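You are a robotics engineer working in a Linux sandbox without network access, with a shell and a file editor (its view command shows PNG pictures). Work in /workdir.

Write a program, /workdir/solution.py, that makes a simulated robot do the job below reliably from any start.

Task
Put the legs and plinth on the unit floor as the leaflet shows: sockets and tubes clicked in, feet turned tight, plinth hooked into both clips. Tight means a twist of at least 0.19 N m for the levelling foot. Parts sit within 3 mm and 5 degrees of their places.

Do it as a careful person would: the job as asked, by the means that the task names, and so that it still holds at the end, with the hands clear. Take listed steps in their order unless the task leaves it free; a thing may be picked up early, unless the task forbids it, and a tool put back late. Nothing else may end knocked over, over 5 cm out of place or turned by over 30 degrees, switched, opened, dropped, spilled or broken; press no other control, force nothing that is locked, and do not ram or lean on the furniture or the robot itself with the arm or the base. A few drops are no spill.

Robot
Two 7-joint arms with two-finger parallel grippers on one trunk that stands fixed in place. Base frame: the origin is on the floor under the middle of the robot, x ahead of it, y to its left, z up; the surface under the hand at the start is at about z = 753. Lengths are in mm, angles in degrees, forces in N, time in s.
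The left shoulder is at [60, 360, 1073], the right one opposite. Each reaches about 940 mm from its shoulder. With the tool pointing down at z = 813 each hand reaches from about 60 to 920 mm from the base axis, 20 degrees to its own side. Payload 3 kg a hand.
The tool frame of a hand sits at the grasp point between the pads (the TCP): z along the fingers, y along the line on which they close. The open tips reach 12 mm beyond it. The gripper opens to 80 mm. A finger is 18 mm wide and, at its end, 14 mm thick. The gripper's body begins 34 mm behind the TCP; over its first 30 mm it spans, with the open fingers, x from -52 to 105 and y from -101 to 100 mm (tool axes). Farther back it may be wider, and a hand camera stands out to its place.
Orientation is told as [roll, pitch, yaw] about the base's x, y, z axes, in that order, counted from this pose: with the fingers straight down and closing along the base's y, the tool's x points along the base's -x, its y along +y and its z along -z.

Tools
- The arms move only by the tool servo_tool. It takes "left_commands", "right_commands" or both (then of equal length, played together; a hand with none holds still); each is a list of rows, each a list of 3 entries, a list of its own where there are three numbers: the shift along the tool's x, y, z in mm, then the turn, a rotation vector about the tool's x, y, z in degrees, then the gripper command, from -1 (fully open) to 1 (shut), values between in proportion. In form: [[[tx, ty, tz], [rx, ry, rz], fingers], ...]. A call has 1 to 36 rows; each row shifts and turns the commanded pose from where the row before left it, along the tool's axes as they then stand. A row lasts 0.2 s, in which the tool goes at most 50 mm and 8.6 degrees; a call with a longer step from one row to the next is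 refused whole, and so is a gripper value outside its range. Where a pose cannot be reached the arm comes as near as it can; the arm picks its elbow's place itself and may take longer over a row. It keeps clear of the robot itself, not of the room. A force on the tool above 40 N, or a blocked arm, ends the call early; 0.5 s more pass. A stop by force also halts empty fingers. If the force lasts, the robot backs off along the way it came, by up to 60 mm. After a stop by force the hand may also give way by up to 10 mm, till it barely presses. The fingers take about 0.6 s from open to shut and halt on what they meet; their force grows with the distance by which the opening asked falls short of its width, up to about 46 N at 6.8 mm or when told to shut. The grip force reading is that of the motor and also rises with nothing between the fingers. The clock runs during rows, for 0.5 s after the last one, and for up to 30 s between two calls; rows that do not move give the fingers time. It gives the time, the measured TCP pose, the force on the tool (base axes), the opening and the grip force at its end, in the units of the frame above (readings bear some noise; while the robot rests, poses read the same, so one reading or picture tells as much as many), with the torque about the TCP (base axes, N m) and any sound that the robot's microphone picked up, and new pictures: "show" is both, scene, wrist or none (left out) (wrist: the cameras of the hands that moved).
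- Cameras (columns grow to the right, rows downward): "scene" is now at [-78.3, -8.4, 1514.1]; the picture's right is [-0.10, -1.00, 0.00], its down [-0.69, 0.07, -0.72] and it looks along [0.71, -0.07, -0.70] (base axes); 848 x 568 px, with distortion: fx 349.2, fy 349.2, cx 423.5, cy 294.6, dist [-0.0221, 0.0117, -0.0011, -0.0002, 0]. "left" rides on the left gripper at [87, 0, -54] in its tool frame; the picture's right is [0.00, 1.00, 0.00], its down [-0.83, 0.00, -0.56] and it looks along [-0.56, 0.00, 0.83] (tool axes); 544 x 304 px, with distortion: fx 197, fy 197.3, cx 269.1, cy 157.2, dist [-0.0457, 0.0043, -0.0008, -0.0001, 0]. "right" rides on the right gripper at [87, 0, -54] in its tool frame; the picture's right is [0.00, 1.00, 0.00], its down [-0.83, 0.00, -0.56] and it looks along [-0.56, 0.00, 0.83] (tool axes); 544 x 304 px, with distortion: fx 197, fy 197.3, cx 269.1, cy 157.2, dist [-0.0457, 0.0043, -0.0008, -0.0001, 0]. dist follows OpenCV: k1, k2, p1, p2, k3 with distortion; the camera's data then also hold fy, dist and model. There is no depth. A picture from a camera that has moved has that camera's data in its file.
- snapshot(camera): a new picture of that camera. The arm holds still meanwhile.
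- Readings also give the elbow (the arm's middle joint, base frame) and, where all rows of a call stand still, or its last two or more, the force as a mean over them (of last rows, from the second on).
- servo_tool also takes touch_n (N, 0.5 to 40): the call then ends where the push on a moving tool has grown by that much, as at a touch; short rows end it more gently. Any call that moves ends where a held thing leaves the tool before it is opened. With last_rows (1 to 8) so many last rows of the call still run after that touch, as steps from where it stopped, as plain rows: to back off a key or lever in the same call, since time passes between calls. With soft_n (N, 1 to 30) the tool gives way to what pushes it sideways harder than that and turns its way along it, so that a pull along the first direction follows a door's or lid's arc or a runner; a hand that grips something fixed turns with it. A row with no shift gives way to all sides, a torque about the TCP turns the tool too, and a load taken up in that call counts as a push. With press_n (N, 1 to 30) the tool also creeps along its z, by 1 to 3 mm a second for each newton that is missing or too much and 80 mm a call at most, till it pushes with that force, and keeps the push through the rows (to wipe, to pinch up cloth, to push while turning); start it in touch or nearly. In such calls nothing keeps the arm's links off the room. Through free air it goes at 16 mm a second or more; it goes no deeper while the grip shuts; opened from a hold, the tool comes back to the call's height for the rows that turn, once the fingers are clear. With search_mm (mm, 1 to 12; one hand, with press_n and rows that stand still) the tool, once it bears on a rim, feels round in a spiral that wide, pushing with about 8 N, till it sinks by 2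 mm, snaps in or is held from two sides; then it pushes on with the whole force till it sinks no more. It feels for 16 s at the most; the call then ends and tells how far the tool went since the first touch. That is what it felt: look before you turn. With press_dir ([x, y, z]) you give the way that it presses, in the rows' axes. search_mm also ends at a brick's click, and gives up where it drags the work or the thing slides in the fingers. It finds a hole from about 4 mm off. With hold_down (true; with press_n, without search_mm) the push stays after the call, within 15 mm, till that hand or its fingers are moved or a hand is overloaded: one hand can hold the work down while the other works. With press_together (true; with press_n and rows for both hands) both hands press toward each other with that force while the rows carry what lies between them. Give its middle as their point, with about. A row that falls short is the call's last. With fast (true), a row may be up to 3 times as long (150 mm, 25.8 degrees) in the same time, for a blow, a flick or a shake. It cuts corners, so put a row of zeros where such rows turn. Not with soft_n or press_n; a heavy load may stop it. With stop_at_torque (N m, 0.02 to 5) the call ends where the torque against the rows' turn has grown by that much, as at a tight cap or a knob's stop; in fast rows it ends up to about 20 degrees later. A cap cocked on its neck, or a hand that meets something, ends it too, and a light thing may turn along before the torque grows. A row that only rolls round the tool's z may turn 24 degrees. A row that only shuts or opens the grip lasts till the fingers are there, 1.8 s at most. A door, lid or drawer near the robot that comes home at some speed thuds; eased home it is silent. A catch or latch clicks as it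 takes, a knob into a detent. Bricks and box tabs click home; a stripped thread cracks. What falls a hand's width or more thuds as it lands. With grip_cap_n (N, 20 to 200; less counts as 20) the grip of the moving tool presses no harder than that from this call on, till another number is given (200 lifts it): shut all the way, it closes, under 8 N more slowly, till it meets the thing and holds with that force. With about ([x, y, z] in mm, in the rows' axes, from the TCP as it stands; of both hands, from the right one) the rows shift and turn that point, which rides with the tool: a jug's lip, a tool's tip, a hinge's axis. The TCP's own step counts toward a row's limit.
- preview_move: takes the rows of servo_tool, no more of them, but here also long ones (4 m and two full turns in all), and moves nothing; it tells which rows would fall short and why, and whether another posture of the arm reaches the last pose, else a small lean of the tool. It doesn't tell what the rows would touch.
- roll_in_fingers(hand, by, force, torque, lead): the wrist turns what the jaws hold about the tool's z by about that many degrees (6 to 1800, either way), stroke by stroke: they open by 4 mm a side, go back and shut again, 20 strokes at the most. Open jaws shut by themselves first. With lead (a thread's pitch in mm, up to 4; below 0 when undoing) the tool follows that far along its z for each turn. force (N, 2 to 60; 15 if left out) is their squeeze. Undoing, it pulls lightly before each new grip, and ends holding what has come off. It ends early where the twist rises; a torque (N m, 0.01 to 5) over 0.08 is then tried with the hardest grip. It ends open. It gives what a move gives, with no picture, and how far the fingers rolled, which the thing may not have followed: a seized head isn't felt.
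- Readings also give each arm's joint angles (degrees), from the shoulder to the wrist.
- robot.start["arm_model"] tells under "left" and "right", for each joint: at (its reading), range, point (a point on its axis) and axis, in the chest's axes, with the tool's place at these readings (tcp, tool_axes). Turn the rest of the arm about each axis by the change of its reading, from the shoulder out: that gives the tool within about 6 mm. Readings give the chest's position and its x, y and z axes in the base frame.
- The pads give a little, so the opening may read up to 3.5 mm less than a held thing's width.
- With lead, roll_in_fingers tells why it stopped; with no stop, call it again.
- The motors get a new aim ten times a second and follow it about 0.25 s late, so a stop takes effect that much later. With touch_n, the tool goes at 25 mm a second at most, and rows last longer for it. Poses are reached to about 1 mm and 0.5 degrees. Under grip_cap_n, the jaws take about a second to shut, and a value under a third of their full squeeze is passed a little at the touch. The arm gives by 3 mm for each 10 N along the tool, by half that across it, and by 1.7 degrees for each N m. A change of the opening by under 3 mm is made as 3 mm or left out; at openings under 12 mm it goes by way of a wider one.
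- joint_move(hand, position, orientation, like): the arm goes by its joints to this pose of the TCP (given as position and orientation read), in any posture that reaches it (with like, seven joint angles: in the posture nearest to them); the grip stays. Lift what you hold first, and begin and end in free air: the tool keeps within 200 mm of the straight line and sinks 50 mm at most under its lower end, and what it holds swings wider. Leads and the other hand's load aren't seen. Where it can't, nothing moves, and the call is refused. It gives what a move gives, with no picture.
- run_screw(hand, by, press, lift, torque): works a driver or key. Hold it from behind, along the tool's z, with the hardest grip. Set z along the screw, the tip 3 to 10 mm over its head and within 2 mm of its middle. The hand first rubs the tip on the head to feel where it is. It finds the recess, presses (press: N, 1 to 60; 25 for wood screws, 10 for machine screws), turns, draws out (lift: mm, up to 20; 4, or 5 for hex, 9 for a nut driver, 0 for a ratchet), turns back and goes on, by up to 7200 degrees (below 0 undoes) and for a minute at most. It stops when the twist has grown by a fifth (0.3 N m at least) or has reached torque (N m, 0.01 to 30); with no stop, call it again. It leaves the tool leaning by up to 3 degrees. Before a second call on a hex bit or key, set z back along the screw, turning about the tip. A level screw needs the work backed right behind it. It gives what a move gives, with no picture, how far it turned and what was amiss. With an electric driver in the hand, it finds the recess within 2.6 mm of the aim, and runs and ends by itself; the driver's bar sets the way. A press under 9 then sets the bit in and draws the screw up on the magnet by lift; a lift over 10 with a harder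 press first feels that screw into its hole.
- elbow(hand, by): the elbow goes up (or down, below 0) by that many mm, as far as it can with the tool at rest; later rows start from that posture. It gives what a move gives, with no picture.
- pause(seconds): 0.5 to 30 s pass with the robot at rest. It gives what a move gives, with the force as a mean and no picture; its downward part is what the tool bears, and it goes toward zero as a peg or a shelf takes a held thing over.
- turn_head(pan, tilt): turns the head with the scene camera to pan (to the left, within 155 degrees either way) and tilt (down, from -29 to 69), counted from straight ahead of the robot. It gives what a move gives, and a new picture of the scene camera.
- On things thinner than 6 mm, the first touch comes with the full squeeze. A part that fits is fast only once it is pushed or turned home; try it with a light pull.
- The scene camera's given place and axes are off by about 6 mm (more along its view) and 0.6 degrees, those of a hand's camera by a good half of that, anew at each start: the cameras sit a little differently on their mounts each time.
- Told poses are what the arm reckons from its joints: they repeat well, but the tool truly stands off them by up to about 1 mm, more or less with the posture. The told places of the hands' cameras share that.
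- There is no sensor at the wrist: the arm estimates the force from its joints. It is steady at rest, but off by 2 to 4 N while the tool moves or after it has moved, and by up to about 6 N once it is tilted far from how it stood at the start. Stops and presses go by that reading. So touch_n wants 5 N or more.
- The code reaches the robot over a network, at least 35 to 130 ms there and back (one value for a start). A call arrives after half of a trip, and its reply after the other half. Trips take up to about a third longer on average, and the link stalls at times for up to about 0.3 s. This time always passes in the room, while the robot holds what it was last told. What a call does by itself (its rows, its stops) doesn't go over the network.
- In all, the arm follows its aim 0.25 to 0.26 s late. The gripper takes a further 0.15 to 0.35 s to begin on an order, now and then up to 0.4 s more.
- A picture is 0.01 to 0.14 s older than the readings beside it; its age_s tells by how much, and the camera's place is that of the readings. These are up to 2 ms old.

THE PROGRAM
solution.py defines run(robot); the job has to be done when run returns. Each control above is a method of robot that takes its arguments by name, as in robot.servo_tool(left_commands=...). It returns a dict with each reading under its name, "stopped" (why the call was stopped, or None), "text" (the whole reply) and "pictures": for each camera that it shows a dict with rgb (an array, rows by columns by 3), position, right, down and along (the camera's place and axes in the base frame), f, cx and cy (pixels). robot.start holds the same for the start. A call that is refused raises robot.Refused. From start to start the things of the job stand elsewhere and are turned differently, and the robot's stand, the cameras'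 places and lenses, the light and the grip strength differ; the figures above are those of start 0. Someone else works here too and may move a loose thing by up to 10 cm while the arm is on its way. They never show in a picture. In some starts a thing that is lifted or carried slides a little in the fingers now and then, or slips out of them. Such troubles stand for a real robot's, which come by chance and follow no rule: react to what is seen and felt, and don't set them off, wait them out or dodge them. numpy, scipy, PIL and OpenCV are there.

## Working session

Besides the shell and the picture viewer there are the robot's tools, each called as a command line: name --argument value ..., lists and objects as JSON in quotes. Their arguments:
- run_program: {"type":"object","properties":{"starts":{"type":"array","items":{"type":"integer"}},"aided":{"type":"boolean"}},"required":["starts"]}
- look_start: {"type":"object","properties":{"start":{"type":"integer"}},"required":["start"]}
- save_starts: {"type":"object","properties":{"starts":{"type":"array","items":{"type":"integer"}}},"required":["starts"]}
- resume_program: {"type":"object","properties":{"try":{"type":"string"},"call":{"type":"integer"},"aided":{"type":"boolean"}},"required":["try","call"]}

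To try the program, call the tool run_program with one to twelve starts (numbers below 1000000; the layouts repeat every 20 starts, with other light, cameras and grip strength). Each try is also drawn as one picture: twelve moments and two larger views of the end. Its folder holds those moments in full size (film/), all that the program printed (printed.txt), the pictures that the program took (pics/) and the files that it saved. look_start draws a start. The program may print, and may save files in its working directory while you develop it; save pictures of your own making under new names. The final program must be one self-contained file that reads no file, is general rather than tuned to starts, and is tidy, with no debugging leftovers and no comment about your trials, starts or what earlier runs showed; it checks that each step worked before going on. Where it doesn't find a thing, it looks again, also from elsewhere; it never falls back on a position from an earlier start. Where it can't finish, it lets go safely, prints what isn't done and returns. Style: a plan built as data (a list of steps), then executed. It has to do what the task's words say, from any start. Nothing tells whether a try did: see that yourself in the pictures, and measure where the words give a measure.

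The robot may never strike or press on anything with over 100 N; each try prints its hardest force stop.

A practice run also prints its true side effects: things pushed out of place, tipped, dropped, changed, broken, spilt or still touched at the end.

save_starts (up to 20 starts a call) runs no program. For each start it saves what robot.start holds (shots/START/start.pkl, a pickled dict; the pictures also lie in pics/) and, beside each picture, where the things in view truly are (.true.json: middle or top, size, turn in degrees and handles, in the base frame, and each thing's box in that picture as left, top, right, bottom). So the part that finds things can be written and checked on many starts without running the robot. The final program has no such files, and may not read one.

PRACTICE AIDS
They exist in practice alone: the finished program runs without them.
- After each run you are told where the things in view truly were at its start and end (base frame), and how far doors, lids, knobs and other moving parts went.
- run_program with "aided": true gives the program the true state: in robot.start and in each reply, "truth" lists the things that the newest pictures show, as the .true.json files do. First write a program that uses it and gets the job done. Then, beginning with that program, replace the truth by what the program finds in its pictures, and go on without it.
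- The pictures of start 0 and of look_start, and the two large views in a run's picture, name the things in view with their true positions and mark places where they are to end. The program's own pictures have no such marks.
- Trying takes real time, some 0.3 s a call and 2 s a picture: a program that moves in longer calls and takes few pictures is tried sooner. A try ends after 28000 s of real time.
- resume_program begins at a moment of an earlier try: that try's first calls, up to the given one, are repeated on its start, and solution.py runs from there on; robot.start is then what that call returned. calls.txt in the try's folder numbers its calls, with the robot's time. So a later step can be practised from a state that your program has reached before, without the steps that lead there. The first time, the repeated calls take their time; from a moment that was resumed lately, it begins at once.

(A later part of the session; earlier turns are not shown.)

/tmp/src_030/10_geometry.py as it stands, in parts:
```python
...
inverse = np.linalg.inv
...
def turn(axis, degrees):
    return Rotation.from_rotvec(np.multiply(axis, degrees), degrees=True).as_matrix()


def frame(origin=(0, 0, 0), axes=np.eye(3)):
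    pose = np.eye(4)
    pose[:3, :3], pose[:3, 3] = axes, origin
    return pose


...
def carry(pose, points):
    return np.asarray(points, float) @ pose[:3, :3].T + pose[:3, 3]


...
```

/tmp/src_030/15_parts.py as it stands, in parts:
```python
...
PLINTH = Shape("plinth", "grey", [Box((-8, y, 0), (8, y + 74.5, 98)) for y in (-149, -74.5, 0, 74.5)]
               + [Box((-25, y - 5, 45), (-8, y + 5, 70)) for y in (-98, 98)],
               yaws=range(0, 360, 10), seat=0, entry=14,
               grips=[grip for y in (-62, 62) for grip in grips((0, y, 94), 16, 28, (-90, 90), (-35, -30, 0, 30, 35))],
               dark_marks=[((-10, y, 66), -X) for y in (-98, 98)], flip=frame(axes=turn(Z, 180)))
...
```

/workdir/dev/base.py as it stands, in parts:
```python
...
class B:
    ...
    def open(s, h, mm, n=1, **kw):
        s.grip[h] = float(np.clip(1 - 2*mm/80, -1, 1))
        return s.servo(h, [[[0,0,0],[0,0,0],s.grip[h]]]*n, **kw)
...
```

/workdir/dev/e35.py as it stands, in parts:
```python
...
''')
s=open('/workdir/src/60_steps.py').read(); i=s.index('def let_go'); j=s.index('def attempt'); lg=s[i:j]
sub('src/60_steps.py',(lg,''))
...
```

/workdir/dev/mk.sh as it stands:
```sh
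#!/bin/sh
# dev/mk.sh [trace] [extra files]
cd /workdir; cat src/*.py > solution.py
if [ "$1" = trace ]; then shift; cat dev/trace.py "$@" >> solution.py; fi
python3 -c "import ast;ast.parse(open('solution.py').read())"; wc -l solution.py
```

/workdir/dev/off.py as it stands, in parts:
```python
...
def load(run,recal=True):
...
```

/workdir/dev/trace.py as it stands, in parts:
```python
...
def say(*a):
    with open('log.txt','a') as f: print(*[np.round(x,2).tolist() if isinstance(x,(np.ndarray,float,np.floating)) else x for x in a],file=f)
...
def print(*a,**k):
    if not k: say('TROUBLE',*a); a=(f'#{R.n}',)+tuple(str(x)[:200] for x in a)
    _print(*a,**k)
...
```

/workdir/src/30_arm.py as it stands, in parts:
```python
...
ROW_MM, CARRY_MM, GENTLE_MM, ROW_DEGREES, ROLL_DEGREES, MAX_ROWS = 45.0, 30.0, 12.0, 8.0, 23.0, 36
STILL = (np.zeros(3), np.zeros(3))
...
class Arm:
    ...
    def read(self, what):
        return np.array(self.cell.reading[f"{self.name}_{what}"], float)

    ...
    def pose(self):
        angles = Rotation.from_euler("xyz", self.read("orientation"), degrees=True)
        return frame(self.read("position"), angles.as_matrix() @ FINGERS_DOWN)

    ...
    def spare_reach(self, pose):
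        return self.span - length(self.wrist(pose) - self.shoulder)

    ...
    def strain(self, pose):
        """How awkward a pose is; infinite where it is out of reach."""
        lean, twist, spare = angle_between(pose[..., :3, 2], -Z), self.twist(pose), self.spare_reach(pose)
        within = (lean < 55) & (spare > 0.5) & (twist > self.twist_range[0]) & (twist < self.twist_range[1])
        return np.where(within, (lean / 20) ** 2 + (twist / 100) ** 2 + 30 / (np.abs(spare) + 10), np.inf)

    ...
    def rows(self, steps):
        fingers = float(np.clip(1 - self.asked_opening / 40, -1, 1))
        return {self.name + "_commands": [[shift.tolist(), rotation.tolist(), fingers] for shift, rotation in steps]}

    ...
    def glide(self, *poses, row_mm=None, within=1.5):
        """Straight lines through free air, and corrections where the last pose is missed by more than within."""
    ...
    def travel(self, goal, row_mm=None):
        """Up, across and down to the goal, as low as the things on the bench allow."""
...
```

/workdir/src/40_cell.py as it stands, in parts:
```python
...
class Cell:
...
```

```bash
cd /workdir && head -60 runs/032_start33/log.txt | cut -c1-260; diff /tmp/src_030/60_steps.py src/60_steps.py; diff /tmp/src_030/50_moves.py src/50_moves.py
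```

```text
STEP restore # 0
STEP hook the plinth into both clips # 0
    PINS OFF None
    MOVE fit 0.0s ('right', 'plinth [726.0, -451.5, 807.3] tilt 0 yaw -90.1', [0.0, -62.0, 94.0], 'pitch', 30, 'twists', [-14, -83], 'spare', [278, 3])
  #2 1157.9 r1  p=[792.2,-157.8,894.5] o=[-0.2,0.0,-149.6] F=[-0.3,-1.8,-0.2] Mz=0.15 op=27.6 q467=[67.3,65.7,-181.9] 
  #3 1165.7 r36  p=[664.0,-460.2,895.1] o=[0.2,-29.9,-0.1] F=[-0.5,-3.4,0.2] Mz=0.06 op=27.6 q467=[131.9,-2.3,-30.2] 
  #4 1166.7 r2  p=[664.0,-460.3,888.4] o=[0.1,-29.8,0.1] F=[-1.0,-2.9,-1.0] Mz=0.17 op=27.6 q467=[131.8,-3.1,-30.4] 
  #5 picture right
    PRIOR take plinth [726.0, -451.5, 807.3] tilt 0 yaw -90.1 ERR [1.0, -0.5, 0.3] ttilt 0 tyaw -90.0
    MATCH measure plinth [725.9, -451.9, 807.3] tilt 0 yaw -90.1 ERR [0.9, -0.9, 0.3] ttilt 0 tyaw -90.0 q 0.54
  #6 1167.8 r2  p=[664.0,-461.3,879.9] o=[0.1,-29.8,0.1] F=[-2.6,-1.0,-0.1] Mz=0.14 op=27.6 q467=[131.6,-4.1,-30.8] 
  #7 1168.8 r2  p=[664.1,-459.9,879.9] o=[0.1,-30.3,-0.4] F=[-2.2,0.0,0.3] Mz=0.04 op=27.6 q467=[131.8,-5.0,-30.4] 
  #8 1169.7 r2  p=[664.0,-459.6,881.3] o=[0.1,-29.8,0.1] F=[-1.6,-0.3,-0.1] Mz=0.03 op=27.6 q467=[131.6,-4.0,-30.6] 
  #9 1171.7 r7 {'touch_n': 12} p=[663.6,-461.2,852.1] o=[-0.3,-30.1,0.0] F=[-0.7,-1.5,-0.1] Mz=0.16 op=27.6 q467=[130.9,-8.2,-31.1] 
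  #10 1172.9 r1  p=[663.9,-460.5,852.1] o=[0.0,-30.1,0.0] F=[-1.9,0.1,0.7] Mz=0.28 op=16.0 q467=[130.9,-8.0,-31.1] 
  #11 1174.1 r3  p=[663.6,-461.5,888.0] o=[-0.2,-29.8,0.0] F=[-1.2,-1.0,-1.0] Mz=-0.01 op=16.0 q467=[131.9,-3.3,-29.8] 
  #12 1181.3 r30  p=[843.9,-450.6,887.1] o=[-0.5,-29.9,90.3] F=[-0.6,-3.3,-3.5] Mz=0.13 op=16.0 q467=[22.7,86.6,-102.4] ['right hand out of reach,approached as far as the arm can: row 27 (row 27: the arm is stretched; short by 8.0 ']
  #13 1182.8 r4  p=[844.7,-449.1,886.9] o=[-0.5,-29.9,90.3] F=[-0.6,-3.2,-3.9] Mz=0.13 op=16.0 q467=[22.8,86.5,-102.4] ['right hand out of reach,approached as far as the arm can: row 1 (row 1: the arm is stretched; short by 9.0 mm']
  #14 1183.6 r4  p=[844.8,-449.2,885.9] o=[-0.6,-29.9,90.3] F=[-0.8,-3.4,-3.3] Mz=0.21 op=16.0 q467=[23.5,86.0,-102.4] ['right hand out of reach,approached as far as the arm can: row 1 (row 1: the arm is stretched; short by 9.0 mm']
TROUBLE Trying to hook the plinth into both clips: the right arm does not reach its aim.
  #15 1184.5 l1  p=[599.9,660.1,1023.0] o=[0.1,-0.2,29.0] F=[-2.4,-0.3,1.2] Mz=-0.04 op=80.0 q467=[107.0,58.6,-3.6] 
  #16 1186.3 r5  p=[843.6,-449.1,931.1] o=[-0.5,-29.5,90.4] F=[0.7,-1.1,-3.6] Mz=0.14 op=16.0 q467=[27.4,87.4,-101.0] 
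    PINS OFF None
    MOVE fit 0.0s ('right', 'plinth [835.3, -387.5, 885.7] tilt 1 yaw 0.2 ERR [110.3, 63.5, 78.7] ttilt 0 tyaw -90.0', [0.0, -62.0, 94.0], 'pitch', 30, 'twists', [-101, -83], 'spare', [0, 3])
  #18 1187.7 r8  p=[842.1,-448.5,925.0] o=[-1.0,-29.8,91.9] F=[0.8,-1.0,-2.6] Mz=0.22 op=16.0 q467=[22.7,89.5,-102.6] ['right hand out of reach,approached as far as the arm can: row 2 (row 2: the arm is stretched; short by 5.0 mm']
  #19 1188.5 r6  p=[842.5,-448.3,923.2] o=[-1.0,-29.8,92.0] F=[0.1,-0.9,-1.5] Mz=0.17 op=16.0 q467=[23.9,88.9,-102.7] ['right hand out of reach,approached as far as the arm can: row 1 (row 1: the arm is stretched; short by 9.0 mm']
  #20 1189.3 r6  p=[842.7,-448.2,922.2] o=[-1.1,-29.8,92.0] F=[-0.3,-1.3,-1.8] Mz=0.17 op=16.0 q467=[24.5,88.4,-102.8] ['right hand out of reach,approached as far as the arm can: row 1 (row 1: the arm is stretched; short by 10.0 m']
TROUBLE Trying to hook the plinth into both clips: the right arm does not reach its aim.
  #21 1190.0 l1  p=[599.6,660.2,1023.3] o=[0.1,-0.2,29.0] F=[-1.4,-1.5,-1.2] Mz=0.03 op=80.0 q467=[107.0,58.6,-3.6] 
  #22 1191.6 r5  p=[841.0,-447.9,955.5] o=[-1.2,-29.8,92.0] F=[-0.5,-1.8,-2.2] Mz=0.01 op=16.0 q467=[24.5,90.7,-101.6] ['right hand out of reach,approached as far as the arm can: row 4 (row 4: the arm is stretched; short by 12.0 m']
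  #23 1192.5 r2  p=[840.5,-448.2,958.0] o=[-1.1,-29.8,91.9] F=[-0.4,-1.0,-3.6] Mz=0.02 op=16.0 q467=[26.0,90.1,-101.5] ['right hand out of reach,approached as far as the arm can: row 1 (row 1: the arm is stretched; short by 9.0 mm']
  #24 1193.9 r2  p=[840.3,-447.1,966.7] o=[-1.2,-29.5,92.0] F=[0.3,-0.7,-2.9] Mz=0.18 op=16.0 q467=[24.6,91.2,-101.1] 
    PINS OFF None
    MOVE fit 0.0s ('right', 'plinth [831.1, -385.7, 921.2] tilt 1 yaw 1.4 ERR [106.1, 65.3, 114.2] ttilt 0 tyaw -90.0', [0.0, -62.0, 94.0], 'pitch', 30, 'twists', [-101, -83], 'spare', [0, 3])
  #26 1195.2 r11  p=[837.7,-448.6,966.1] o=[-1.5,-30.1,93.3] F=[0.4,-1.4,-3.5] Mz=0.18 op=16.0 q467=[23.9,92.2,-102.3] ['right hand out of reach,approached as far as the arm can: row 3 (row 3: the arm is stretched; short by 12.0 m']
  #27 1196.5 r9  p=[839.8,-448.3,955.3] o=[-1.3,-29.8,92.8] F=[0.4,-1.1,-4.4] Mz=0.21 op=16.0 q467=[23.6,91.3,-102.2] ['right hand out of reach,approached as far as the arm can: row 2 (row 2: the arm is stretched; short by 12.0 m']
  #28 1197.3 r8  p=[840.4,-448.3,950.5] o=[-1.3,-29.9,92.8] F=[0.9,-2.5,-3.7] Mz=0.14 op=16.0 q467=[24.4,90.6,-102.4] ['right hand out of reach,approached as far as the arm can: row 1 (row 1: the arm is stretched; short by 8.0 mm']
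TROUBLE Trying to hook the plinth into both clips: the right arm does not reach its aim.
    PINS OFF None
    MOVE fit 0.0s ('right', 'plinth [830.5, -386.7, 905.4] tilt 1 yaw 2.2 ERR [105.5, 64.3, 98.4] ttilt 0 tyaw -90.0', [0.0, -62.0, 94.0], 'pitch', 30, 'twists', [-102, -83], 'spare', [0, 3])
  #30 1198.8 r10  p=[842.4,-448.4,939.4] o=[-1.4,-30.0,92.3] F=[-0.2,-2.3,-2.7] Mz=0.18 op=16.0 q467=[24.8,89.3,-102.3] ['right hand out of reach,approached as far as the arm can: row 4 (row 4: the arm is stretched; short by 10.0 m']
  #31 1199.5 r7  p=[842.3,-448.6,936.6] o=[-1.4,-30.0,92.3] F=[-2.3,-1.4,-3.5] Mz=0.04 op=16.0 q467=[25.0,89.1,-102.5] ['right hand out of reach,approached as far as the arm can: row 1 (row 1: the arm is stretched; short by 9.0 mm']
  #32 1200.3 r7  p=[842.8,-448.4,934.3] o=[-1.4,-30.0,92.3] F=[-1.7,-1.1,-3.5] Mz=0.04 op=16.0 q467=[25.2,88.8,-102.6] ['right hand out of reach,approached as far as the arm can: row 1 (row 1: the arm is stretched; short by 9.0 mm']
TROUBLE Trying to hook the plinth into both clips: the right arm does not reach its aim.
    PINS OFF None
    MOVE fit 0.0s ('right', 'plinth [833.5, -386.7, 889.3] tilt 1 yaw 1.6 ERR [108.5, 64.3, 82.3] ttilt 0 tyaw -90.0', [0.0, -62.0, 94.0], 'pitch', 30, 'twists', [-103, -83], 'spare', [0, 3])
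  #34 1201.5 r9  p=[841.6,-448.4,927.0] o=[-0.9,-29.7,92.0] F=[-1.2,-0.8,-2.8] Mz=0.0 op=16.0 q467=[24.3,89.1,-102.5] ['right hand out of reach,approached as far as the arm can: row 3 (row 3: the arm is stretched; short by 3.0 mm']
  #35 1202.3 r6  p=[842.0,-448.1,925.6] o=[-0.8,-29.7,92.0] F=[-0.5,-1.7,-3.0] Mz=0.09 op=16.0 q467=[26.1,88.2,-102.6] ['right hand out of reach,approached as far as the arm can: row 1 (row 1: the arm is stretched; short by 10.0 m']
  #36 1203.1 r6  p=[842.6,-448.3,923.8] o=[-0.7,-29.9,91.5] F=[-0.5,-2.0,-2.4] Mz=0.15 op=16.0 q467=[24.5,88.6,-102.2] ['right hand out of reach,approached as far as the arm can: row 1 (row 1: the arm is stretched; short by 10.0 m']
TROUBLE Trying to hook the plinth into both clips: the right arm does not reach its aim.
  #37 1204.8 r5  p=[840.6,-448.0,957.4] o=[-0.8,-29.8,91.5] F=[1.1,-0.6,-4.5] Mz=0.3 op=16.0 q467=[25.4,90.5,-101.3] ['right hand out of reach,approached as far as the arm can: row 4 (row 4: the arm is stretched; short by 12.0 m']
  #38 1205.6 r2  p=[840.0,-448.0,961.8] o=[-0.8,-29.8,91.5] F=[-0.2,-1.4,-3.7] Mz=0.13 op=16.0 q467=[26.5,90.4,-101.2] ['right hand out of reach,approached as far as the arm can: row 1 (row 1: the arm is stretched; short by 8.0 mm']
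  #39 1206.4 r2  p=[839.7,-447.8,963.7] o=[-0.8,-29.9,91.5] F=[0.0,-0.6,-4.2] Mz=0.09 op=16.0 q467=[26.7,90.4,-101.1] ['right hand out of reach,approached as far as the arm can: row 1 (row 1: the arm is stretched; short by 6.0 mm']
TROUBLE Trying to hook the plinth into both clips: the right arm does not reach its aim.
    PINS OFF None
    MOVE fit 0.0s ('right', 'plinth [830.6, -386.1, 918.7] tilt 1 yaw 1.1 ERR [105.6, 64.9, 111.7] ttilt 0 tyaw -90.0', [0.0, -62.0, 94.0], 'pitch', 30, 'twists', [-101, -83], 'spare', [0, 3])
  #41 1207.8 r11  p=[840.9,-448.3,951.0] o=[-1.5,-29.8,93.1] F=[1.0,-0.8,-2.2] Mz=0.27 op=16.0 q467=[26.3,89.7,-102.8] ['right hand out of reach,approached as far as the arm can: row 4 (row 4: the arm is stretched; short by 10.0 m']
  #42 1208.8 r8  p=[840.8,-448.3,948.6] o=[-1.5,-29.8,93.0] F=[0.7,-1.9,-2.9] Mz=0.2 op=16.0 q467=[26.7,89.4,-102.8] ['right hand out of reach,approached as far as the arm can: row 1 (row 1: the arm is stretched; short by 9.0 mm']
  #43 1209.6 r8  p=[841.0,-448.2,945.7] o=[-1.5,-29.8,93.0] F=[0.5,-0.9,-2.7] Mz=0.13 op=16.0 q467=[26.4,89.3,-102.9] ['right hand out of reach,approached as far as the arm can: row 1 (row 1: the arm is stretched; short by 8.0 mm']
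TROUBLE Trying to hook the plinth into both clips: the right arm does not reach its aim.
114c114
<     arm.glide(shifted(arm.aim, -Z * HOVER), row_mm=12)
---
>     arm.glide(shifted(arm.aim, -Z * HOVER), row_mm=GENTLE_MM)
245c245,247
<     """One hand carries the plinth; the other one's camera tells how it hangs in the fingers."""
---
>     """One hand carries the plinth, slowly, low and along the legs' fronts, as a fall would topple it.
> 
>     The other hand's camera tells how it hangs in the fingers."""
254c256,258
<     arm.travel(shifted(seat @ arm.grip.pose, Z * (PLINTH.entry + 12)))
---
>     hover = frame(Z * (PLINTH.entry + 12))
>     arm.travel(seat @ frame((20, arm.side * 330, 0)) @ hover @ arm.grip.pose, GENTLE_MM)
>     arm.glide(seat @ frame((4, arm.side * 25, 0)) @ hover @ arm.grip.pose, row_mm=GENTLE_MM)
259c263
<     arm.glide(shifted(goal @ arm.grip.pose, Z * (PLINTH.entry + 4)), within=0.6)
---
>     arm.glide(goal @ hover @ arm.grip.pose, shifted(goal @ arm.grip.pose, Z * (PLINTH.entry + 4)), within=0.6)
304c308
<             arm.glide(shifted(arm.aim, Z * 45), row_mm=12)
---
>             arm.glide(shifted(arm.aim, Z * 45), row_mm=GENTLE_MM)
27a28,29
>     if shape is PLINTH:
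>         return [(0, cell.plinth_rest)]
45c47
<         level = np.abs(picks[:, 2, 1]) < 0.1        # the fingers close level
---
>         level = np.abs(picks[:, 2, 1]) < (0.7 if part.shape is PLINTH else 0.1)     # the fingers close level enough
```

```bash
cd /workdir && grep -h "MOVE.*plinth" runs/0{24,29,30,31}_*/log.txt 2>/dev/null | cut -c1-220; python3 - <<'E'
import json,glob
for s in range(20):
    fs=glob.glob(f'/workdir/shots/{s}/**/*scene*.true.json',recursive=True)
    if not fs: continue
    T=json.load(open(fs[0])); T=T if isinstance(T,list) else T.get('things',T)
    print(s,[(t['name'],t.get('centre') or t.get('top'),t.get('yaw')) for t in T if 'plinth board' in t['name'] or 'floor' in t['name']])
E
```

```text
    MOVE fit 0.0s ('right', 'plinth [723.6, -451.1, 807.2] tilt 0 yaw -90.4 ERR [-1.4, -0.1, 0.2] ttilt 0 tyaw -90.0', [0.0, -62.0, 94.0], 'pitch', 30, 'twists', [-13, -83], 'spare', [280, 4])
    MOVE fit 0.0s ('right', 'plinth [724.9, -450.3, 807.5] tilt 0 yaw -90.2 ERR [-0.1, 0.7, 0.5] ttilt 0 tyaw -90.0', [0.0, -62.0, 94.0], 'pitch', 30, 'twists', [-13, -83], 'spare', [279, 4])
    MOVE fit 0.0s ('right', 'plinth [723.7, -452.4, 807.4] tilt 0 yaw -90.2 ERR [-1.3, -1.4, 0.4] ttilt 0 tyaw -90.0', [0.0, -62.0, 94.0], 'pitch', 30, 'twists', [-14, -83], 'spare', [280, 5])
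    MOVE fit 0.0s ('right', 'plinth [725.0, -451.4, 807.3] tilt 0 yaw -90.3 ERR [0.0, -0.4, 0.3] ttilt 0 tyaw -90.0', [0.0, -62.0, 94.0], 'pitch', 30, 'twists', [-13, -83], 'spare', [279, 4])
    MOVE fit 0.0s ('right', 'plinth [723.7, -453.1, 806.7] tilt 0 yaw -90.1 ERR [-1.3, -2.1, -0.3] ttilt 0 tyaw -90.0', [0.0, -62.0, 94.0], 'pitch', 30, 'twists', [-14, -83], 'spare', [279, 5])
    MOVE fit 0.0s ('right', 'plinth [726.0, -451.5, 807.3] tilt 0 yaw -90.1 ERR [1.0, -0.5, 0.3] ttilt 0 tyaw -90.0', [0.0, -62.0, 94.0], 'pitch', 30, 'twists', [-14, -83], 'spare', [278, 3])
    MOVE fit 0.0s ('right', 'plinth [722.8, -451.2, 807.3] tilt 0 yaw -90.2 ERR [-2.2, -0.2, 0.3] ttilt 0 tyaw -90.0', [0.0, -62.0, 94.0], 'pitch', 30, 'twists', [-13, -83], 'spare', [281, 5])
    MOVE fit 0.0s ('right', 'plinth [848.1, -61.7, 873.9] tilt 0 yaw -0.1 ERR [5.1, -2.7, 38.9] ttilt 1 tyaw 0.0', [-2.0, -59.0, 93.0], 'pitch', 30, 'twists', [-80, -83], 'spare', [0, 6])
    MOVE fit 0.0s ('right', 'plinth [724.9, -450.5, 807.5] tilt 0 yaw -90.1 ERR [-0.1, 0.5, 0.5] ttilt 0 tyaw -90.0', [0.0, -62.0, 94.0], 'pitch', 30, 'twists', [-13, -83], 'spare', [279, 3])
    MOVE fit 0.0s ('right', 'plinth [723.8, -452.3, 807.2] tilt 0 yaw -90.1 ERR [-1.2, -1.3, 0.2] ttilt 0 tyaw -90.0', [0.0, -62.0, 94.0], 'pitch', 30, 'twists', [-14, -83], 'spare', [280, 4])
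    MOVE fit 0.0s ('right', 'plinth [843.7, -48.3, 808.4] tilt 0 yaw -0.2 ERR [1.7, 10.7, -23.6] ttilt 1 tyaw 0.0', [0.0, -62.0, 94.0], 'pitch', 35, 'twists', [-84, -85], 'spare', [2, 6])
    MOVE fit 0.0s ('right', 'plinth [705.7, -59.3, 807.2] tilt 1 yaw -15.2 ERR [22.7, -3.3, 9.2] ttilt 37 tyaw -10.0', [0.0, -62.0, 94.0], 'pitch', 30, 'twists', [-68, -83], 'spare', [176, 4])
    MOVE fit 0.0s ('right', 'plinth [725.2, -451.5, 807.4] tilt 0 yaw -90.3 ERR [0.2, -0.5, 0.4] ttilt 0 tyaw -90.0', [0.0, -62.0, 94.0], 'pitch', 30, 'twists', [-13, -83], 'spare', [278, 4])
    MOVE fit 0.0s ('right', 'plinth [843.1, -61.0, 806.3] tilt 1 yaw 0.4 ERR [1.1, -1.0, -0.7] ttilt 0 tyaw 0.0', [0.0, -62.0, 94.0], 'pitch', 30, 'twists', [-84, -83], 'spare', [5, 4])
    MOVE fit 0.0s ('right', 'plinth [705.2, -59.2, 807.4] tilt 0 yaw -15.3 ERR [1.2, 1.8, 0.4] ttilt 0 tyaw -11.0', [0.0, -62.0, 94.0], 'pitch', 30, 'twists', [-67, -83], 'spare', [176, 4])
    MOVE fit 0.0s ('right', 'plinth [723.6, -453.2, 806.9] tilt 0 yaw -90.0 ERR [-1.4, -2.2, -0.1] ttilt 0 tyaw -90.0', [0.0, -62.0, 94.0], 'pitch', 30, 'twists', [-14, -83], 'spare', [279, 5])
    MOVE rest [737. 202. 758.] 0 0.2s ('right', 'plinth [846.9, -57.2, 859.3] tilt 3 yaw -4.2 ERR [5.9, 3.8, 25.3] ttilt 0 tyaw 0.0', [-0.0, -63.0, 90.0], 'pitch', 30, 'twists', [-79, -65], 'spare', [11, 17])
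    MOVE rest [712. -60. 758.] 0 0.6s ('left', 'plinth [731.6, 195.4, 806.9] tilt 0 yaw 0.4 ERR [1.6, -5.6, -0.1] ttilt 0 tyaw 0.0', [0.0, 62.0, 94.0], 'pitch', 0, 'twists', [81, 45], 'spare', [120, 76])
    MOVE fit 0.0s ('right', 'plinth [718.9, -61.3, 806.9] tilt 0 yaw -165.1 ERR [16.9, -4.3, -0.1] ttilt 0 tyaw 15.0', [0.0, -62.0, 94.0], 'pitch', 30, 'twists', [-69, 97], 'spare', [45, 5])
    MOVE fit 0.0s ('right', 'plinth [705.1, -61.1, 806.9] tilt 1 yaw 14.9 ERR [6.1, 10.9, 26.9] ttilt 90 tyaw 178.0', [0.0, -62.0, 94.0], 'pitch', 30, 'twists', [-95, -83], 'spare', [96, 5])
    MOVE fit 0.0s ('right', 'plinth [726.0, -451.9, 807.3] tilt 0 yaw -90.0 ERR [1.0, -0.9, 0.3] ttilt 0 tyaw -90.0', [0.0, -62.0, 94.0], 'pitch', 30, 'twists', [-14, -83], 'spare', [278, 3])
    MOVE fit 0.0s ('right', 'plinth [848.0, -55.7, 865.4] tilt 1 yaw 0.1 ERR [5.0, 5.3, 31.4] ttilt 0 tyaw 0.0', [-1.0, -62.0, 95.0], 'pitch', 30, 'twists', [-81, -83], 'spare', [0, 4])
    MOVE fit 0.0s ('right', 'plinth [707.0, -58.2, 807.3] tilt 0 yaw -15.0 ERR [17.0, -3.2, 3.3] ttilt 20 tyaw -14.0', [0.0, -62.0, 94.0], 'pitch', 30, 'twists', [-67, -83], 'spare', [174, 3])
0 [('plinth board', [725.0, -451.0, 807.0], -180.0)]
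1 [('plinth board', [725.0, -451.0, 807.0], -180.0)]
2 [('plinth board', [725.0, -451.0, 807.0], -180.0)]
3 [('plinth board', [725.0, -451.0, 807.0], -180.0)]
4 [('plinth board', [725.0, -451.0, 807.0], -180.0)]
5 [('plinth board', [725.0, -451.0, 807.0], -180.0)]
6 [('plinth board', [725.0, -451.0, 807.0], -180.0)]
7 [('plinth board', [725.0, -451.0, 807.0], -180.0)]
8 [('plinth board', [725.0, -451.0, 807.0], -180.0)]
9 [('plinth board', [725.0, -451.0, 807.0], -180.0)]
10 [('plinth board', [725.0, -451.0, 807.0], -180.0)]
11 [('plinth board', [725.0, -451.0, 807.0], -180.0)]
12 [('plinth board', [725.0, -451.0, 807.0], -180.0)]
13 [('plinth board', [725.0, -451.0, 807.0], -180.0)]
14 [('plinth board', [725.0, -451.0, 807.0], -180.0)]
15 [('plinth board', [725.0, -451.0, 807.0], -180.0)]
16 [('plinth board', [725.0, -451.0, 807.0], -180.0)]
17 [('plinth board', [725.0, -451.0, 807.0], -180.0)]
18 [('plinth board', [725.0, -451.0, 807.0], -180.0)]
19 [('plinth board', [725.0, -451.0, 807.0], -180.0)]
```

```bash
cd /workdir && cat > /tmp/lane.py <<'E'
import pickle,sys,glob,numpy as np
src=''.join(open(f).read() for f in sorted(glob.glob('/workdir/src/*.py'))); exec(src)
for run in ('030_start33','030_start28','030_start22'):
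    start=pickle.load(open(f'/workdir/runs/{run}/start.pkl','rb'))
    class Rb: pass
    Rb.start=start
    cell=Cell(Rb); arm=cell.arms[1]
    seat=frame((851,-60,758))
    for g in PLINTH.grips:
        if np.isfinite(arm.strain(seat@g.pose)):
            print(run,g.pose[:3,3],g.pose[:3,2].round(2),[(d,round(float(arm.spare_reach(seat@frame((0,-d,26))@g.pose)),1)) for d in (0,25,100,200,240,265,290,330)])
E
python3 /tmp/lane.py
```

```text
030_start33 [  0. -62.  94.] [-0.    0.5  -0.87] [(0, 4.4), (25, 8.4), (100, 15.4), (200, 13.5), (240, 9.1), (265, 5.4), (290, 0.8), (330, -8.1)]
030_start33 [  0. -62.  94.] [-0.    0.57 -0.82] [(0, 6.5), (25, 10.0), (100, 15.7), (200, 11.8), (240, 6.7), (265, 2.4), (290, -2.7), (330, -12.3)]
030_start33 [  0. -62.  94.] [ 0.    0.57 -0.82] [(0, 6.5), (25, 10.0), (100, 15.7), (200, 11.8), (240, 6.7), (265, 2.4), (290, -2.7), (330, -12.3)]
030_start33 [  0. -62.  94.] [ 0.    0.5  -0.87] [(0, 4.4), (25, 8.4), (100, 15.4), (200, 13.5), (240, 9.1), (265, 5.4), (290, 0.8), (330, -8.1)]
030_start28 [  0. -62.  94.] [-0.    0.5  -0.87] [(0, 4.4), (25, 8.3), (100, 15.4), (200, 13.5), (240, 9.1), (265, 5.3), (290, 0.8), (330, -8.1)]
030_start28 [  0. -62.  94.] [-0.    0.57 -0.82] [(0, 6.4), (25, 10.0), (100, 15.7), (200, 11.8), (240, 6.6), (265, 2.4), (290, -2.7), (330, -12.4)]
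030_start28 [  0. -62.  94.] [ 0.    0.57 -0.82] [(0, 6.4), (25, 10.0), (100, 15.7), (200, 11.8), (240, 6.6), (265, 2.4), (290, -2.7), (330, -12.4)]
030_start28 [  0. -62.  94.] [ 0.    0.5  -0.87] [(0, 4.4), (25, 8.3), (100, 15.4), (200, 13.5), (240, 9.1), (265, 5.3), (290, 0.8), (330, -8.1)]
030_start22 [  0. -62.  94.] [-0.    0.5  -0.87] [(0, 4.3), (25, 8.2), (100, 15.3), (200, 13.4), (240, 9.0), (265, 5.2), (290, 0.7), (330, -8.2)]
030_start22 [  0. -62.  94.] [-0.    0.57 -0.82] [(0, 6.3), (25, 9.9), (100, 15.6), (200, 11.7), (240, 6.6), (265, 2.3), (290, -2.8), (330, -12.4)]
030_start22 [  0. -62.  94.] [ 0.    0.57 -0.82] [(0, 6.3), (25, 9.9), (100, 15.6), (200, 11.7), (240, 6.6), (265, 2.3), (290, -2.8), (330, -12.4)]
030_start22 [  0. -62.  94.] [ 0.    0.5  -0.87] [(0, 4.3), (25, 8.2), (100, 15.3), (200, 13.4), (240, 9.0), (265, 5.2), (290, 0.7), (330, -8.2)]
```

```bash
cd /workdir && cat dev/ed.py && python3 - <<'E'
p='/workdir/src/60_steps.py'; s=open(p).read()
s=s.replace("""    arm.travel(seat @ frame((20, arm.side * 330, 0)) @ hover @ arm.grip.pose, GENTLE_MM)
    arm.glide(seat @ frame((4, arm.side * 25, 0)) @ hover @ arm.grip.pose, row_mm=GENTLE_MM)
""","""    arm.travel(seat @ frame((1, arm.side * 265, 0)) @ hover @ arm.grip.pose, GENTLE_MM)
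    arm.glide(seat @ frame((3, arm.side * 25, 0)) @ hover @ arm.grip.pose, row_mm=GENTLE_MM)
""")
open(p,'w').write(s)
E
dev/mk.sh trace dev/res.py
```

```text
def sub(p,*pairs):
    p='/workdir/'+p; s=open(p).read()
    for a,b in pairs:
        assert s.count(a)==1,(p,a,s.count(a)); s=s.replace(a,b)
    open(p,'w').write(s)
def between(p,a,b,new):
    p='/workdir/'+p; s=open(p).read(); i=s.index(a); j=s.index(b,i) if b else len(s)
    open(p,'w').write(s[:i]+new+s[j:])
1755 solution.py
```

resume_program --try "030_start33" --call 714 --aided true

```text
start 33: the program ran to its end; ended at 1271 s after 64 calls; force stops 0; side effects: none; picture: runs/033_start33/film.png
truly, at the start (base frame, mm): plinth clip middle [648.0, -383.0, 766.0], turned -69.0 degrees; plinth clip middle [818.0, -384.0, 766.0], turned -105.0 degrees; plinth board middle [725.0, -451.0, 807.0], turned -180.0 degrees; leg socket middle [600.0, 202.0, 765.0], turned -90.0 degrees; leg tube middle [600.0, -300.0, 785.0], turned -90.0 degrees; levelling foot middle [600.0, 292.0, 769.0], turned -90.0 degrees; leg socket middle [685.0, 202.0, 765.0], turned -90.0 degrees; leg tube middle [685.0, -300.0, 785.0], turned -90.0 degrees; levelling foot middle [685.0, 292.0, 769.0], turned -90.0 degrees; leg socket middle [770.0, 202.0, 765.0], turned -90.0 degrees; leg tube middle [770.0, -300.0, 785.0], turned -90.0 degrees; levelling foot middle [770.0, 292.0, 769.0], turned -90.0 degrees; leg socket middle [855.0, 202.0, 765.0], turned -90.0 degrees; leg tube middle [855.0, -300.0, 785.0], turned -90.0 degrees; levelling foot middle [855.0, 292.0, 769.0], turned -90.0 degrees
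truly, at the end (base frame, mm): plinth clip middle [805.0, 38.0, 809.0], turned -91.0 degrees; plinth clip middle [805.0, -158.0, 808.0], turned -90.0 degrees; plinth board middle [842.0, -61.0, 807.0], turned -90.0 degrees; leg socket middle [792.0, -158.0, 765.0], turned -140.0 degrees; leg tube middle [792.0, -158.0, 801.0], turned -95.0 degrees; levelling foot middle [792.0, -158.0, 835.0], turned -138.0 degrees; leg socket middle [620.0, -158.0, 765.0], turned -134.0 degrees; leg tube middle [620.0, -158.0, 801.0], turned -95.0 degrees; levelling foot middle [620.0, -158.0, 835.0], turned -137.0 degrees; leg socket middle [620.0, 38.0, 765.0], turned -117.0 degrees; leg tube middle [620.0, 38.0, 802.0], turned -80.0 degrees; levelling foot middle [620.0, 37.0, 835.0], turned -120.0 degrees; leg socket middle [792.0, 38.0, 765.0], turned -131.0 degrees; leg tube middle [792.0, 38.0, 802.0], turned -78.0 degrees; levelling foot middle [791.0, 38.0, 835.0], turned -133.0 degrees
#64 Done: sockets and tubes clicked in, feet tight, plinth hooked into both clips.
```

```bash
cd /workdir && cat runs/033_start33/log.txt | cut -c1-230 | sed -n 12,60p
```

```text
  #7 1169.9 r7 {'touch_n': 12} p=[664.2,-460.5,852.6] o=[-0.2,-30.1,0.1] F=[-0.2,-2.1,-1.2] Mz=0.23 op=27.6 q467=[130.8,-7.9,-31.1] 
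  #8 1171.1 r1  p=[664.3,-460.3,852.7] o=[-0.1,-30.1,0.1] F=[0.0,-1.6,-0.8] Mz=0.26 op=16.0 q467=[130.8,-7.9,-31.1] 
  #9 1172.4 r3  p=[664.1,-460.4,888.1] o=[0.0,-29.9,0.1] F=[-1.0,-2.4,-2.9] Mz=0.1 op=16.0 q467=[131.9,-3.3,-29.9] 
  #10 1179.0 r30  p=[853.1,-386.5,878.8] o=[-0.5,-30.1,90.4] F=[0.0,-1.5,-2.1] Mz=0.19 op=16.0 q467=[39.4,76.1,-98.6] 
  #11 1184.0 r22  p=[853.4,-146.8,879.3] o=[0.1,-30.2,90.2] F=[-1.4,-1.0,-3.5] Mz=0.11 op=16.0 q467=[40.5,66.4,-83.5] 
  #13 1190.0 l27  p=[811.5,30.9,955.2] o=[-8.7,-4.9,36.4] F=[-1.5,-0.2,-1.1] Mz=0.29 op=72.4 q467=[52.5,62.1,59.0] 
  #14 picture left
  #16 1194.2 l17  p=[810.3,28.7,955.4] o=[7.1,-7.3,-69.2] F=[-2.4,1.6,-1.1] Mz=0.19 op=72.4 q467=[52.7,62.2,-40.5] 
  #17 picture left
  #19 1196.4 l7  p=[809.7,28.7,954.9] o=[10.0,-0.9,-108.7] F=[-3.3,-0.6,-0.5] Mz=0.09 op=72.4 q467=[52.8,62.8,-78.5] 
  #20 picture left
  #22 1198.5 l7  p=[808.9,29.7,955.0] o=[8.6,4.9,-143.3] F=[-2.0,-1.0,-2.4] Mz=0.21 op=72.4 q467=[53.0,63.5,-112.1] 
  #23 1199.5 l2  p=[808.1,28.7,954.3] o=[8.6,4.9,-143.2] F=[-2.3,-0.9,-2.3] Mz=0.14 op=72.4 q467=[53.4,63.2,-111.8] 
  #24 picture left
    PRIOR grip plinth [844.6, -84.8, 834.1] tilt 0 yaw 0.3 ERR [-0.4, 1.2, 1.1] ttilt 0 tyaw 0.0
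    MATCH measure_grip plinth [845.6, -85.5, 833.8] tilt 0 yaw 0.5 ERR [0.6, 0.5, 0.8] ttilt 0 tyaw 0.0 q 0.64
    PRIOR error_of socket [792.2, 38.2, 765.3] tilt 0 yaw -15.3 ERR [0.2, 0.2, 0.3] ttilt 0
    MATCH measure socket [792.1, 38.4, 765.3] tilt 0 yaw -15.3 ERR [0.1, 0.4, 0.3] ttilt 0 q 0.80
  #25 1206.8 l28  p=[600.1,660.0,1021.0] o=[-0.3,0.0,29.1] F=[-2.1,0.8,0.8] Mz=0.2 op=72.4 q467=[106.9,58.6,-1.8] 
  #26 1207.8 l2  p=[600.5,660.2,1023.0] o=[0.2,-0.2,29.0] F=[-1.8,0.6,-0.3] Mz=0.14 op=72.4 q467=[107.0,58.5,-1.4] 
  #27 1209.0 r3  p=[849.9,-121.1,871.1] o=[0.1,-30.4,89.7] F=[-0.8,-1.9,-4.6] Mz=0.17 op=16.0 q467=[40.9,64.3,-81.9] 
  #28 1210.0 r2  p=[849.9,-121.3,871.1] o=[0.1,-30.4,89.6] F=[-0.7,-1.9,-4.5] Mz=0.18 op=16.0 q467=[40.9,64.3,-81.9] 
  #29 1210.9 r2  p=[850.8,-121.4,869.8] o=[0.1,-30.4,89.6] F=[-1.4,-1.2,-4.5] Mz=0.17 op=16.0 q467=[39.7,64.8,-81.9] 
  #30 1212.9 r7 {'press_n': 8} p=[850.5,-121.5,852.8] o=[-0.1,-30.6,89.9] F=[-2.6,-0.7,6.2] Mz=0.09 op=16.0 q467=[39.2,63.7,-82.8] 
  #31 1214.9 r7 {'press_n': 8} p=[850.4,-121.5,852.8] o=[-0.2,-30.6,89.9] F=[-2.1,-0.7,4.1] Mz=0.08 op=16.0 q467=[39.7,63.4,-82.9] 
  #32 1216.3 r1  p=[850.4,-121.7,853.1] o=[-0.2,-30.7,89.9] F=[0.5,-0.5,-0.8] Mz=0.1 op=28.0 q467=[40.2,63.1,-82.9] 
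  #33 1217.2 r2  p=[850.2,-121.4,883.4] o=[-0.2,-30.6,89.9] F=[0.8,-1.8,1.6] Mz=0.28 op=28.0 q467=[42.3,64.3,-81.8] 
  #34 1218.2 r2  p=[850.8,-121.3,888.8] o=[-0.2,-30.6,89.9] F=[1.0,-2.2,1.0] Mz=0.19 op=28.0 q467=[41.5,65.0,-81.7] 
  #35 1224.2 r26  p=[601.3,-659.5,1024.4] o=[0.0,-0.1,-28.9] F=[-1.1,-3.1,1.3] Mz=0.12 op=28.0 q467=[106.6,58.8,0.0] 
  #36 1225.2 r2  p=[600.7,-659.7,1023.2] o=[0.0,-0.1,-28.9] F=[-0.9,-3.0,2.0] Mz=0.2 op=28.0 q467=[106.9,58.6,-0.1] 
  #38 1231.2 l27  p=[809.8,30.8,952.4] o=[-8.7,-5.0,36.6] F=[-1.6,2.0,-0.1] Mz=0.09 op=72.4 q467=[53.9,61.2,61.5] 
  #39 1232.2 l2  p=[810.5,30.8,953.1] o=[-8.7,-5.0,36.6] F=[-1.6,0.6,0.1] Mz=0.1 op=72.4 q467=[53.2,61.6,61.4] 
  #40 picture left
  #42 1236.3 l17  p=[809.9,28.1,954.4] o=[7.2,-6.7,-69.1] F=[-0.6,-0.8,-2.6] Mz=0.15 op=72.4 q467=[52.0,63.4,-38.5] 
  #43 picture left
  #45 1238.4 l7  p=[808.6,28.0,953.4] o=[9.8,-0.7,-108.9] F=[-4.0,-2.7,1.2] Mz=0.17 op=72.4 q467=[52.5,63.7,-76.9] 
  #46 picture left
  #48 1240.5 l7  p=[807.6,28.8,953.2] o=[8.6,5.0,-143.4] F=[-0.3,-1.0,-1.2] Mz=0.18 op=72.4 q467=[53.4,63.9,-110.4] 
  #49 picture left
  #50 1246.8 l28  p=[600.6,660.4,1024.5] o=[0.2,0.1,29.0] F=[-1.8,-0.3,-0.7] Mz=0.1 op=72.4 q467=[106.4,59.2,0.3] 
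  #51 1247.7 l2  p=[600.7,659.9,1023.5] o=[0.2,0.1,28.9] F=[-1.6,-0.7,0.7] Mz=0.12 op=72.4 q467=[106.5,59.1,0.3] 
  #53 1253.0 r23  p=[810.2,-147.6,953.1] o=[8.4,-5.2,-44.3] F=[-1.2,-2.0,0.7] Mz=0.16 op=28.0 q467=[73.3,53.3,64.0] 
  #54 picture right
  #56 1257.1 r17  p=[809.9,-146.0,953.7] o=[-7.1,-6.9,61.3] F=[-0.8,-2.5,0.0] Mz=0.13 op=28.0 q467=[72.5,55.7,-33.5] 
  #57 picture right
  #59 1259.2 r7  p=[808.9,-144.9,953.3] o=[-9.9,-0.8,100.9] F=[0.7,-2.1,1.6] Mz=0.2 op=28.0 q467=[72.6,56.6,-71.0] 
  #60 picture right
  #62 1261.3 r7  p=[807.9,-146.0,952.8] o=[-8.5,5.1,135.6] F=[-0.4,-2.2,0.0] Mz=0.04 op=28.0 q467=[72.7,57.8,-104.2] 
  #63 picture right
```

```bash
cd /workdir && cat > dev/pdrop.py <<'E'

# ---- dev only: open the fingers while the plinth is carried, to practise the recovery
PD=list(PDROPS)
_send=Arm.send
def send(self,steps,**o):
    part=self.held
    if part and part.shape is PLINTH and PD and not o and len(steps)>8:
        y=self.pose[1,3]; poses=[self.aim]
        for sh,ro in steps: poses.append(poses[-1]@frame(sh,turn(ro,1)))
        mids=[carry(p@inverse(self.grip.pose),PLINTH.middle)[1] for p in poses]
        ks=[k for k in range(len(steps)-1) if mids[k]<=PD[0]<mids[k+1]]
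        if ks:
            k=ks[0]; PD.pop(0); rows=self.rows(steps[:k+4]); key=list(rows)[0]
            for r in rows[key][k:]: r[2]=float(np.clip(1-(self.grip.width+14)/40,-1,1))
            self.cell.reading=self.robot.servo_tool(**rows); self.aim=self.pose
            say('DROPPED',part.shape.name,'row',k,'of',len(steps),'at',self.pose[:3,3])
            return _send(self,[STILL]*3)
    return _send(self,steps,**o)
Arm.send=send
E
echo "PDROPS=[-425,-370,-290,-200,-125]" > /tmp/pd.py; dev/mk.sh trace dev/res.py /tmp/pd.py dev/pdrop.py
```

```text
1775 solution.py
```

resume_program --try "030_start33" --call 714 --aided true

```text
start 33: the program ran to its end; ended at 3082 s after 1023 calls; force stops 0; side effects: none; picture: runs/034_start33/film.png
truly, at the start (base frame, mm): plinth clip middle [648.0, -383.0, 766.0], turned -69.0 degrees; plinth clip middle [818.0, -384.0, 766.0], turned -105.0 degrees; plinth board middle [725.0, -451.0, 807.0], turned -180.0 degrees; leg socket middle [600.0, 202.0, 765.0], turned -90.0 degrees; leg tube middle [600.0, -300.0, 785.0], turned -90.0 degrees; levelling foot middle [600.0, 292.0, 769.0], turned -90.0 degrees; leg socket middle [685.0, 202.0, 765.0], turned -90.0 degrees; leg tube middle [685.0, -300.0, 785.0], turned -90.0 degrees; levelling foot middle [685.0, 292.0, 769.0], turned -90.0 degrees; leg socket middle [770.0, 202.0, 765.0], turned -90.0 degrees; leg tube middle [770.0, -300.0, 785.0], turned -90.0 degrees; levelling foot middle [770.0, 292.0, 769.0], turned -90.0 degrees; leg socket middle [855.0, 202.0, 765.0], turned -90.0 degrees; leg tube middle [855.0, -300.0, 785.0], turned -90.0 degrees; levelling foot middle [855.0, 292.0, 769.0], turned -90.0 degrees
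truly, at the end (base frame, mm): plinth clip middle [804.0, 38.0, 809.0], turned -90.0 degrees; plinth clip middle [804.0, -158.0, 808.0], turned -89.0 degrees; plinth board middle [799.0, -524.0, 774.0], turned -169.0 degrees; leg socket middle [792.0, -158.0, 765.0], turned -140.0 degrees; leg tube middle [792.0, -158.0, 801.0], turned -95.0 degrees; levelling foot middle [792.0, -158.0, 835.0], turned -138.0 degrees; leg socket middle [620.0, -158.0, 765.0], turned -134.0 degrees; leg tube middle [620.0, -158.0, 801.0], turned -95.0 degrees; levelling foot middle [620.0, -158.0, 835.0], turned -137.0 degrees; leg socket middle [620.0, 38.0, 765.0], turned -117.0 degrees; leg tube middle [620.0, 38.0, 802.0], turned -80.0 degrees; levelling foot middle [620.0, 37.0, 835.0], turned -120.0 degrees; leg socket middle [792.0, 38.0, 765.0], turned -131.0 degrees; leg tube middle [792.0, 38.0, 802.0], turned -78.0 degrees; levelling foot middle [791.0, 38.0, 835.0], turned -133.0 degrees
#11 Trying to hook the plinth into both clips: the plinth slipped out of the right hand.
#157 Trying to hook the plinth into both clips: cannot find a plinth.
#304 Trying to hook the plinth into both clips: cannot find a plinth.
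#451 Trying to hook the plinth into both clips: cannot find a plinth.
#592 Trying to hook the plinth into both clips: cannot find a plinth.
#736 Trying to hook the plinth into both clips: cannot find a plinth.
#879 Trying to hook the plinth into both clips: cannot find a plinth.
#1021 Trying to hook the plinth into both clips: cannot find a plinth.
#1023 Not done: hook the plinth into both clips.
```

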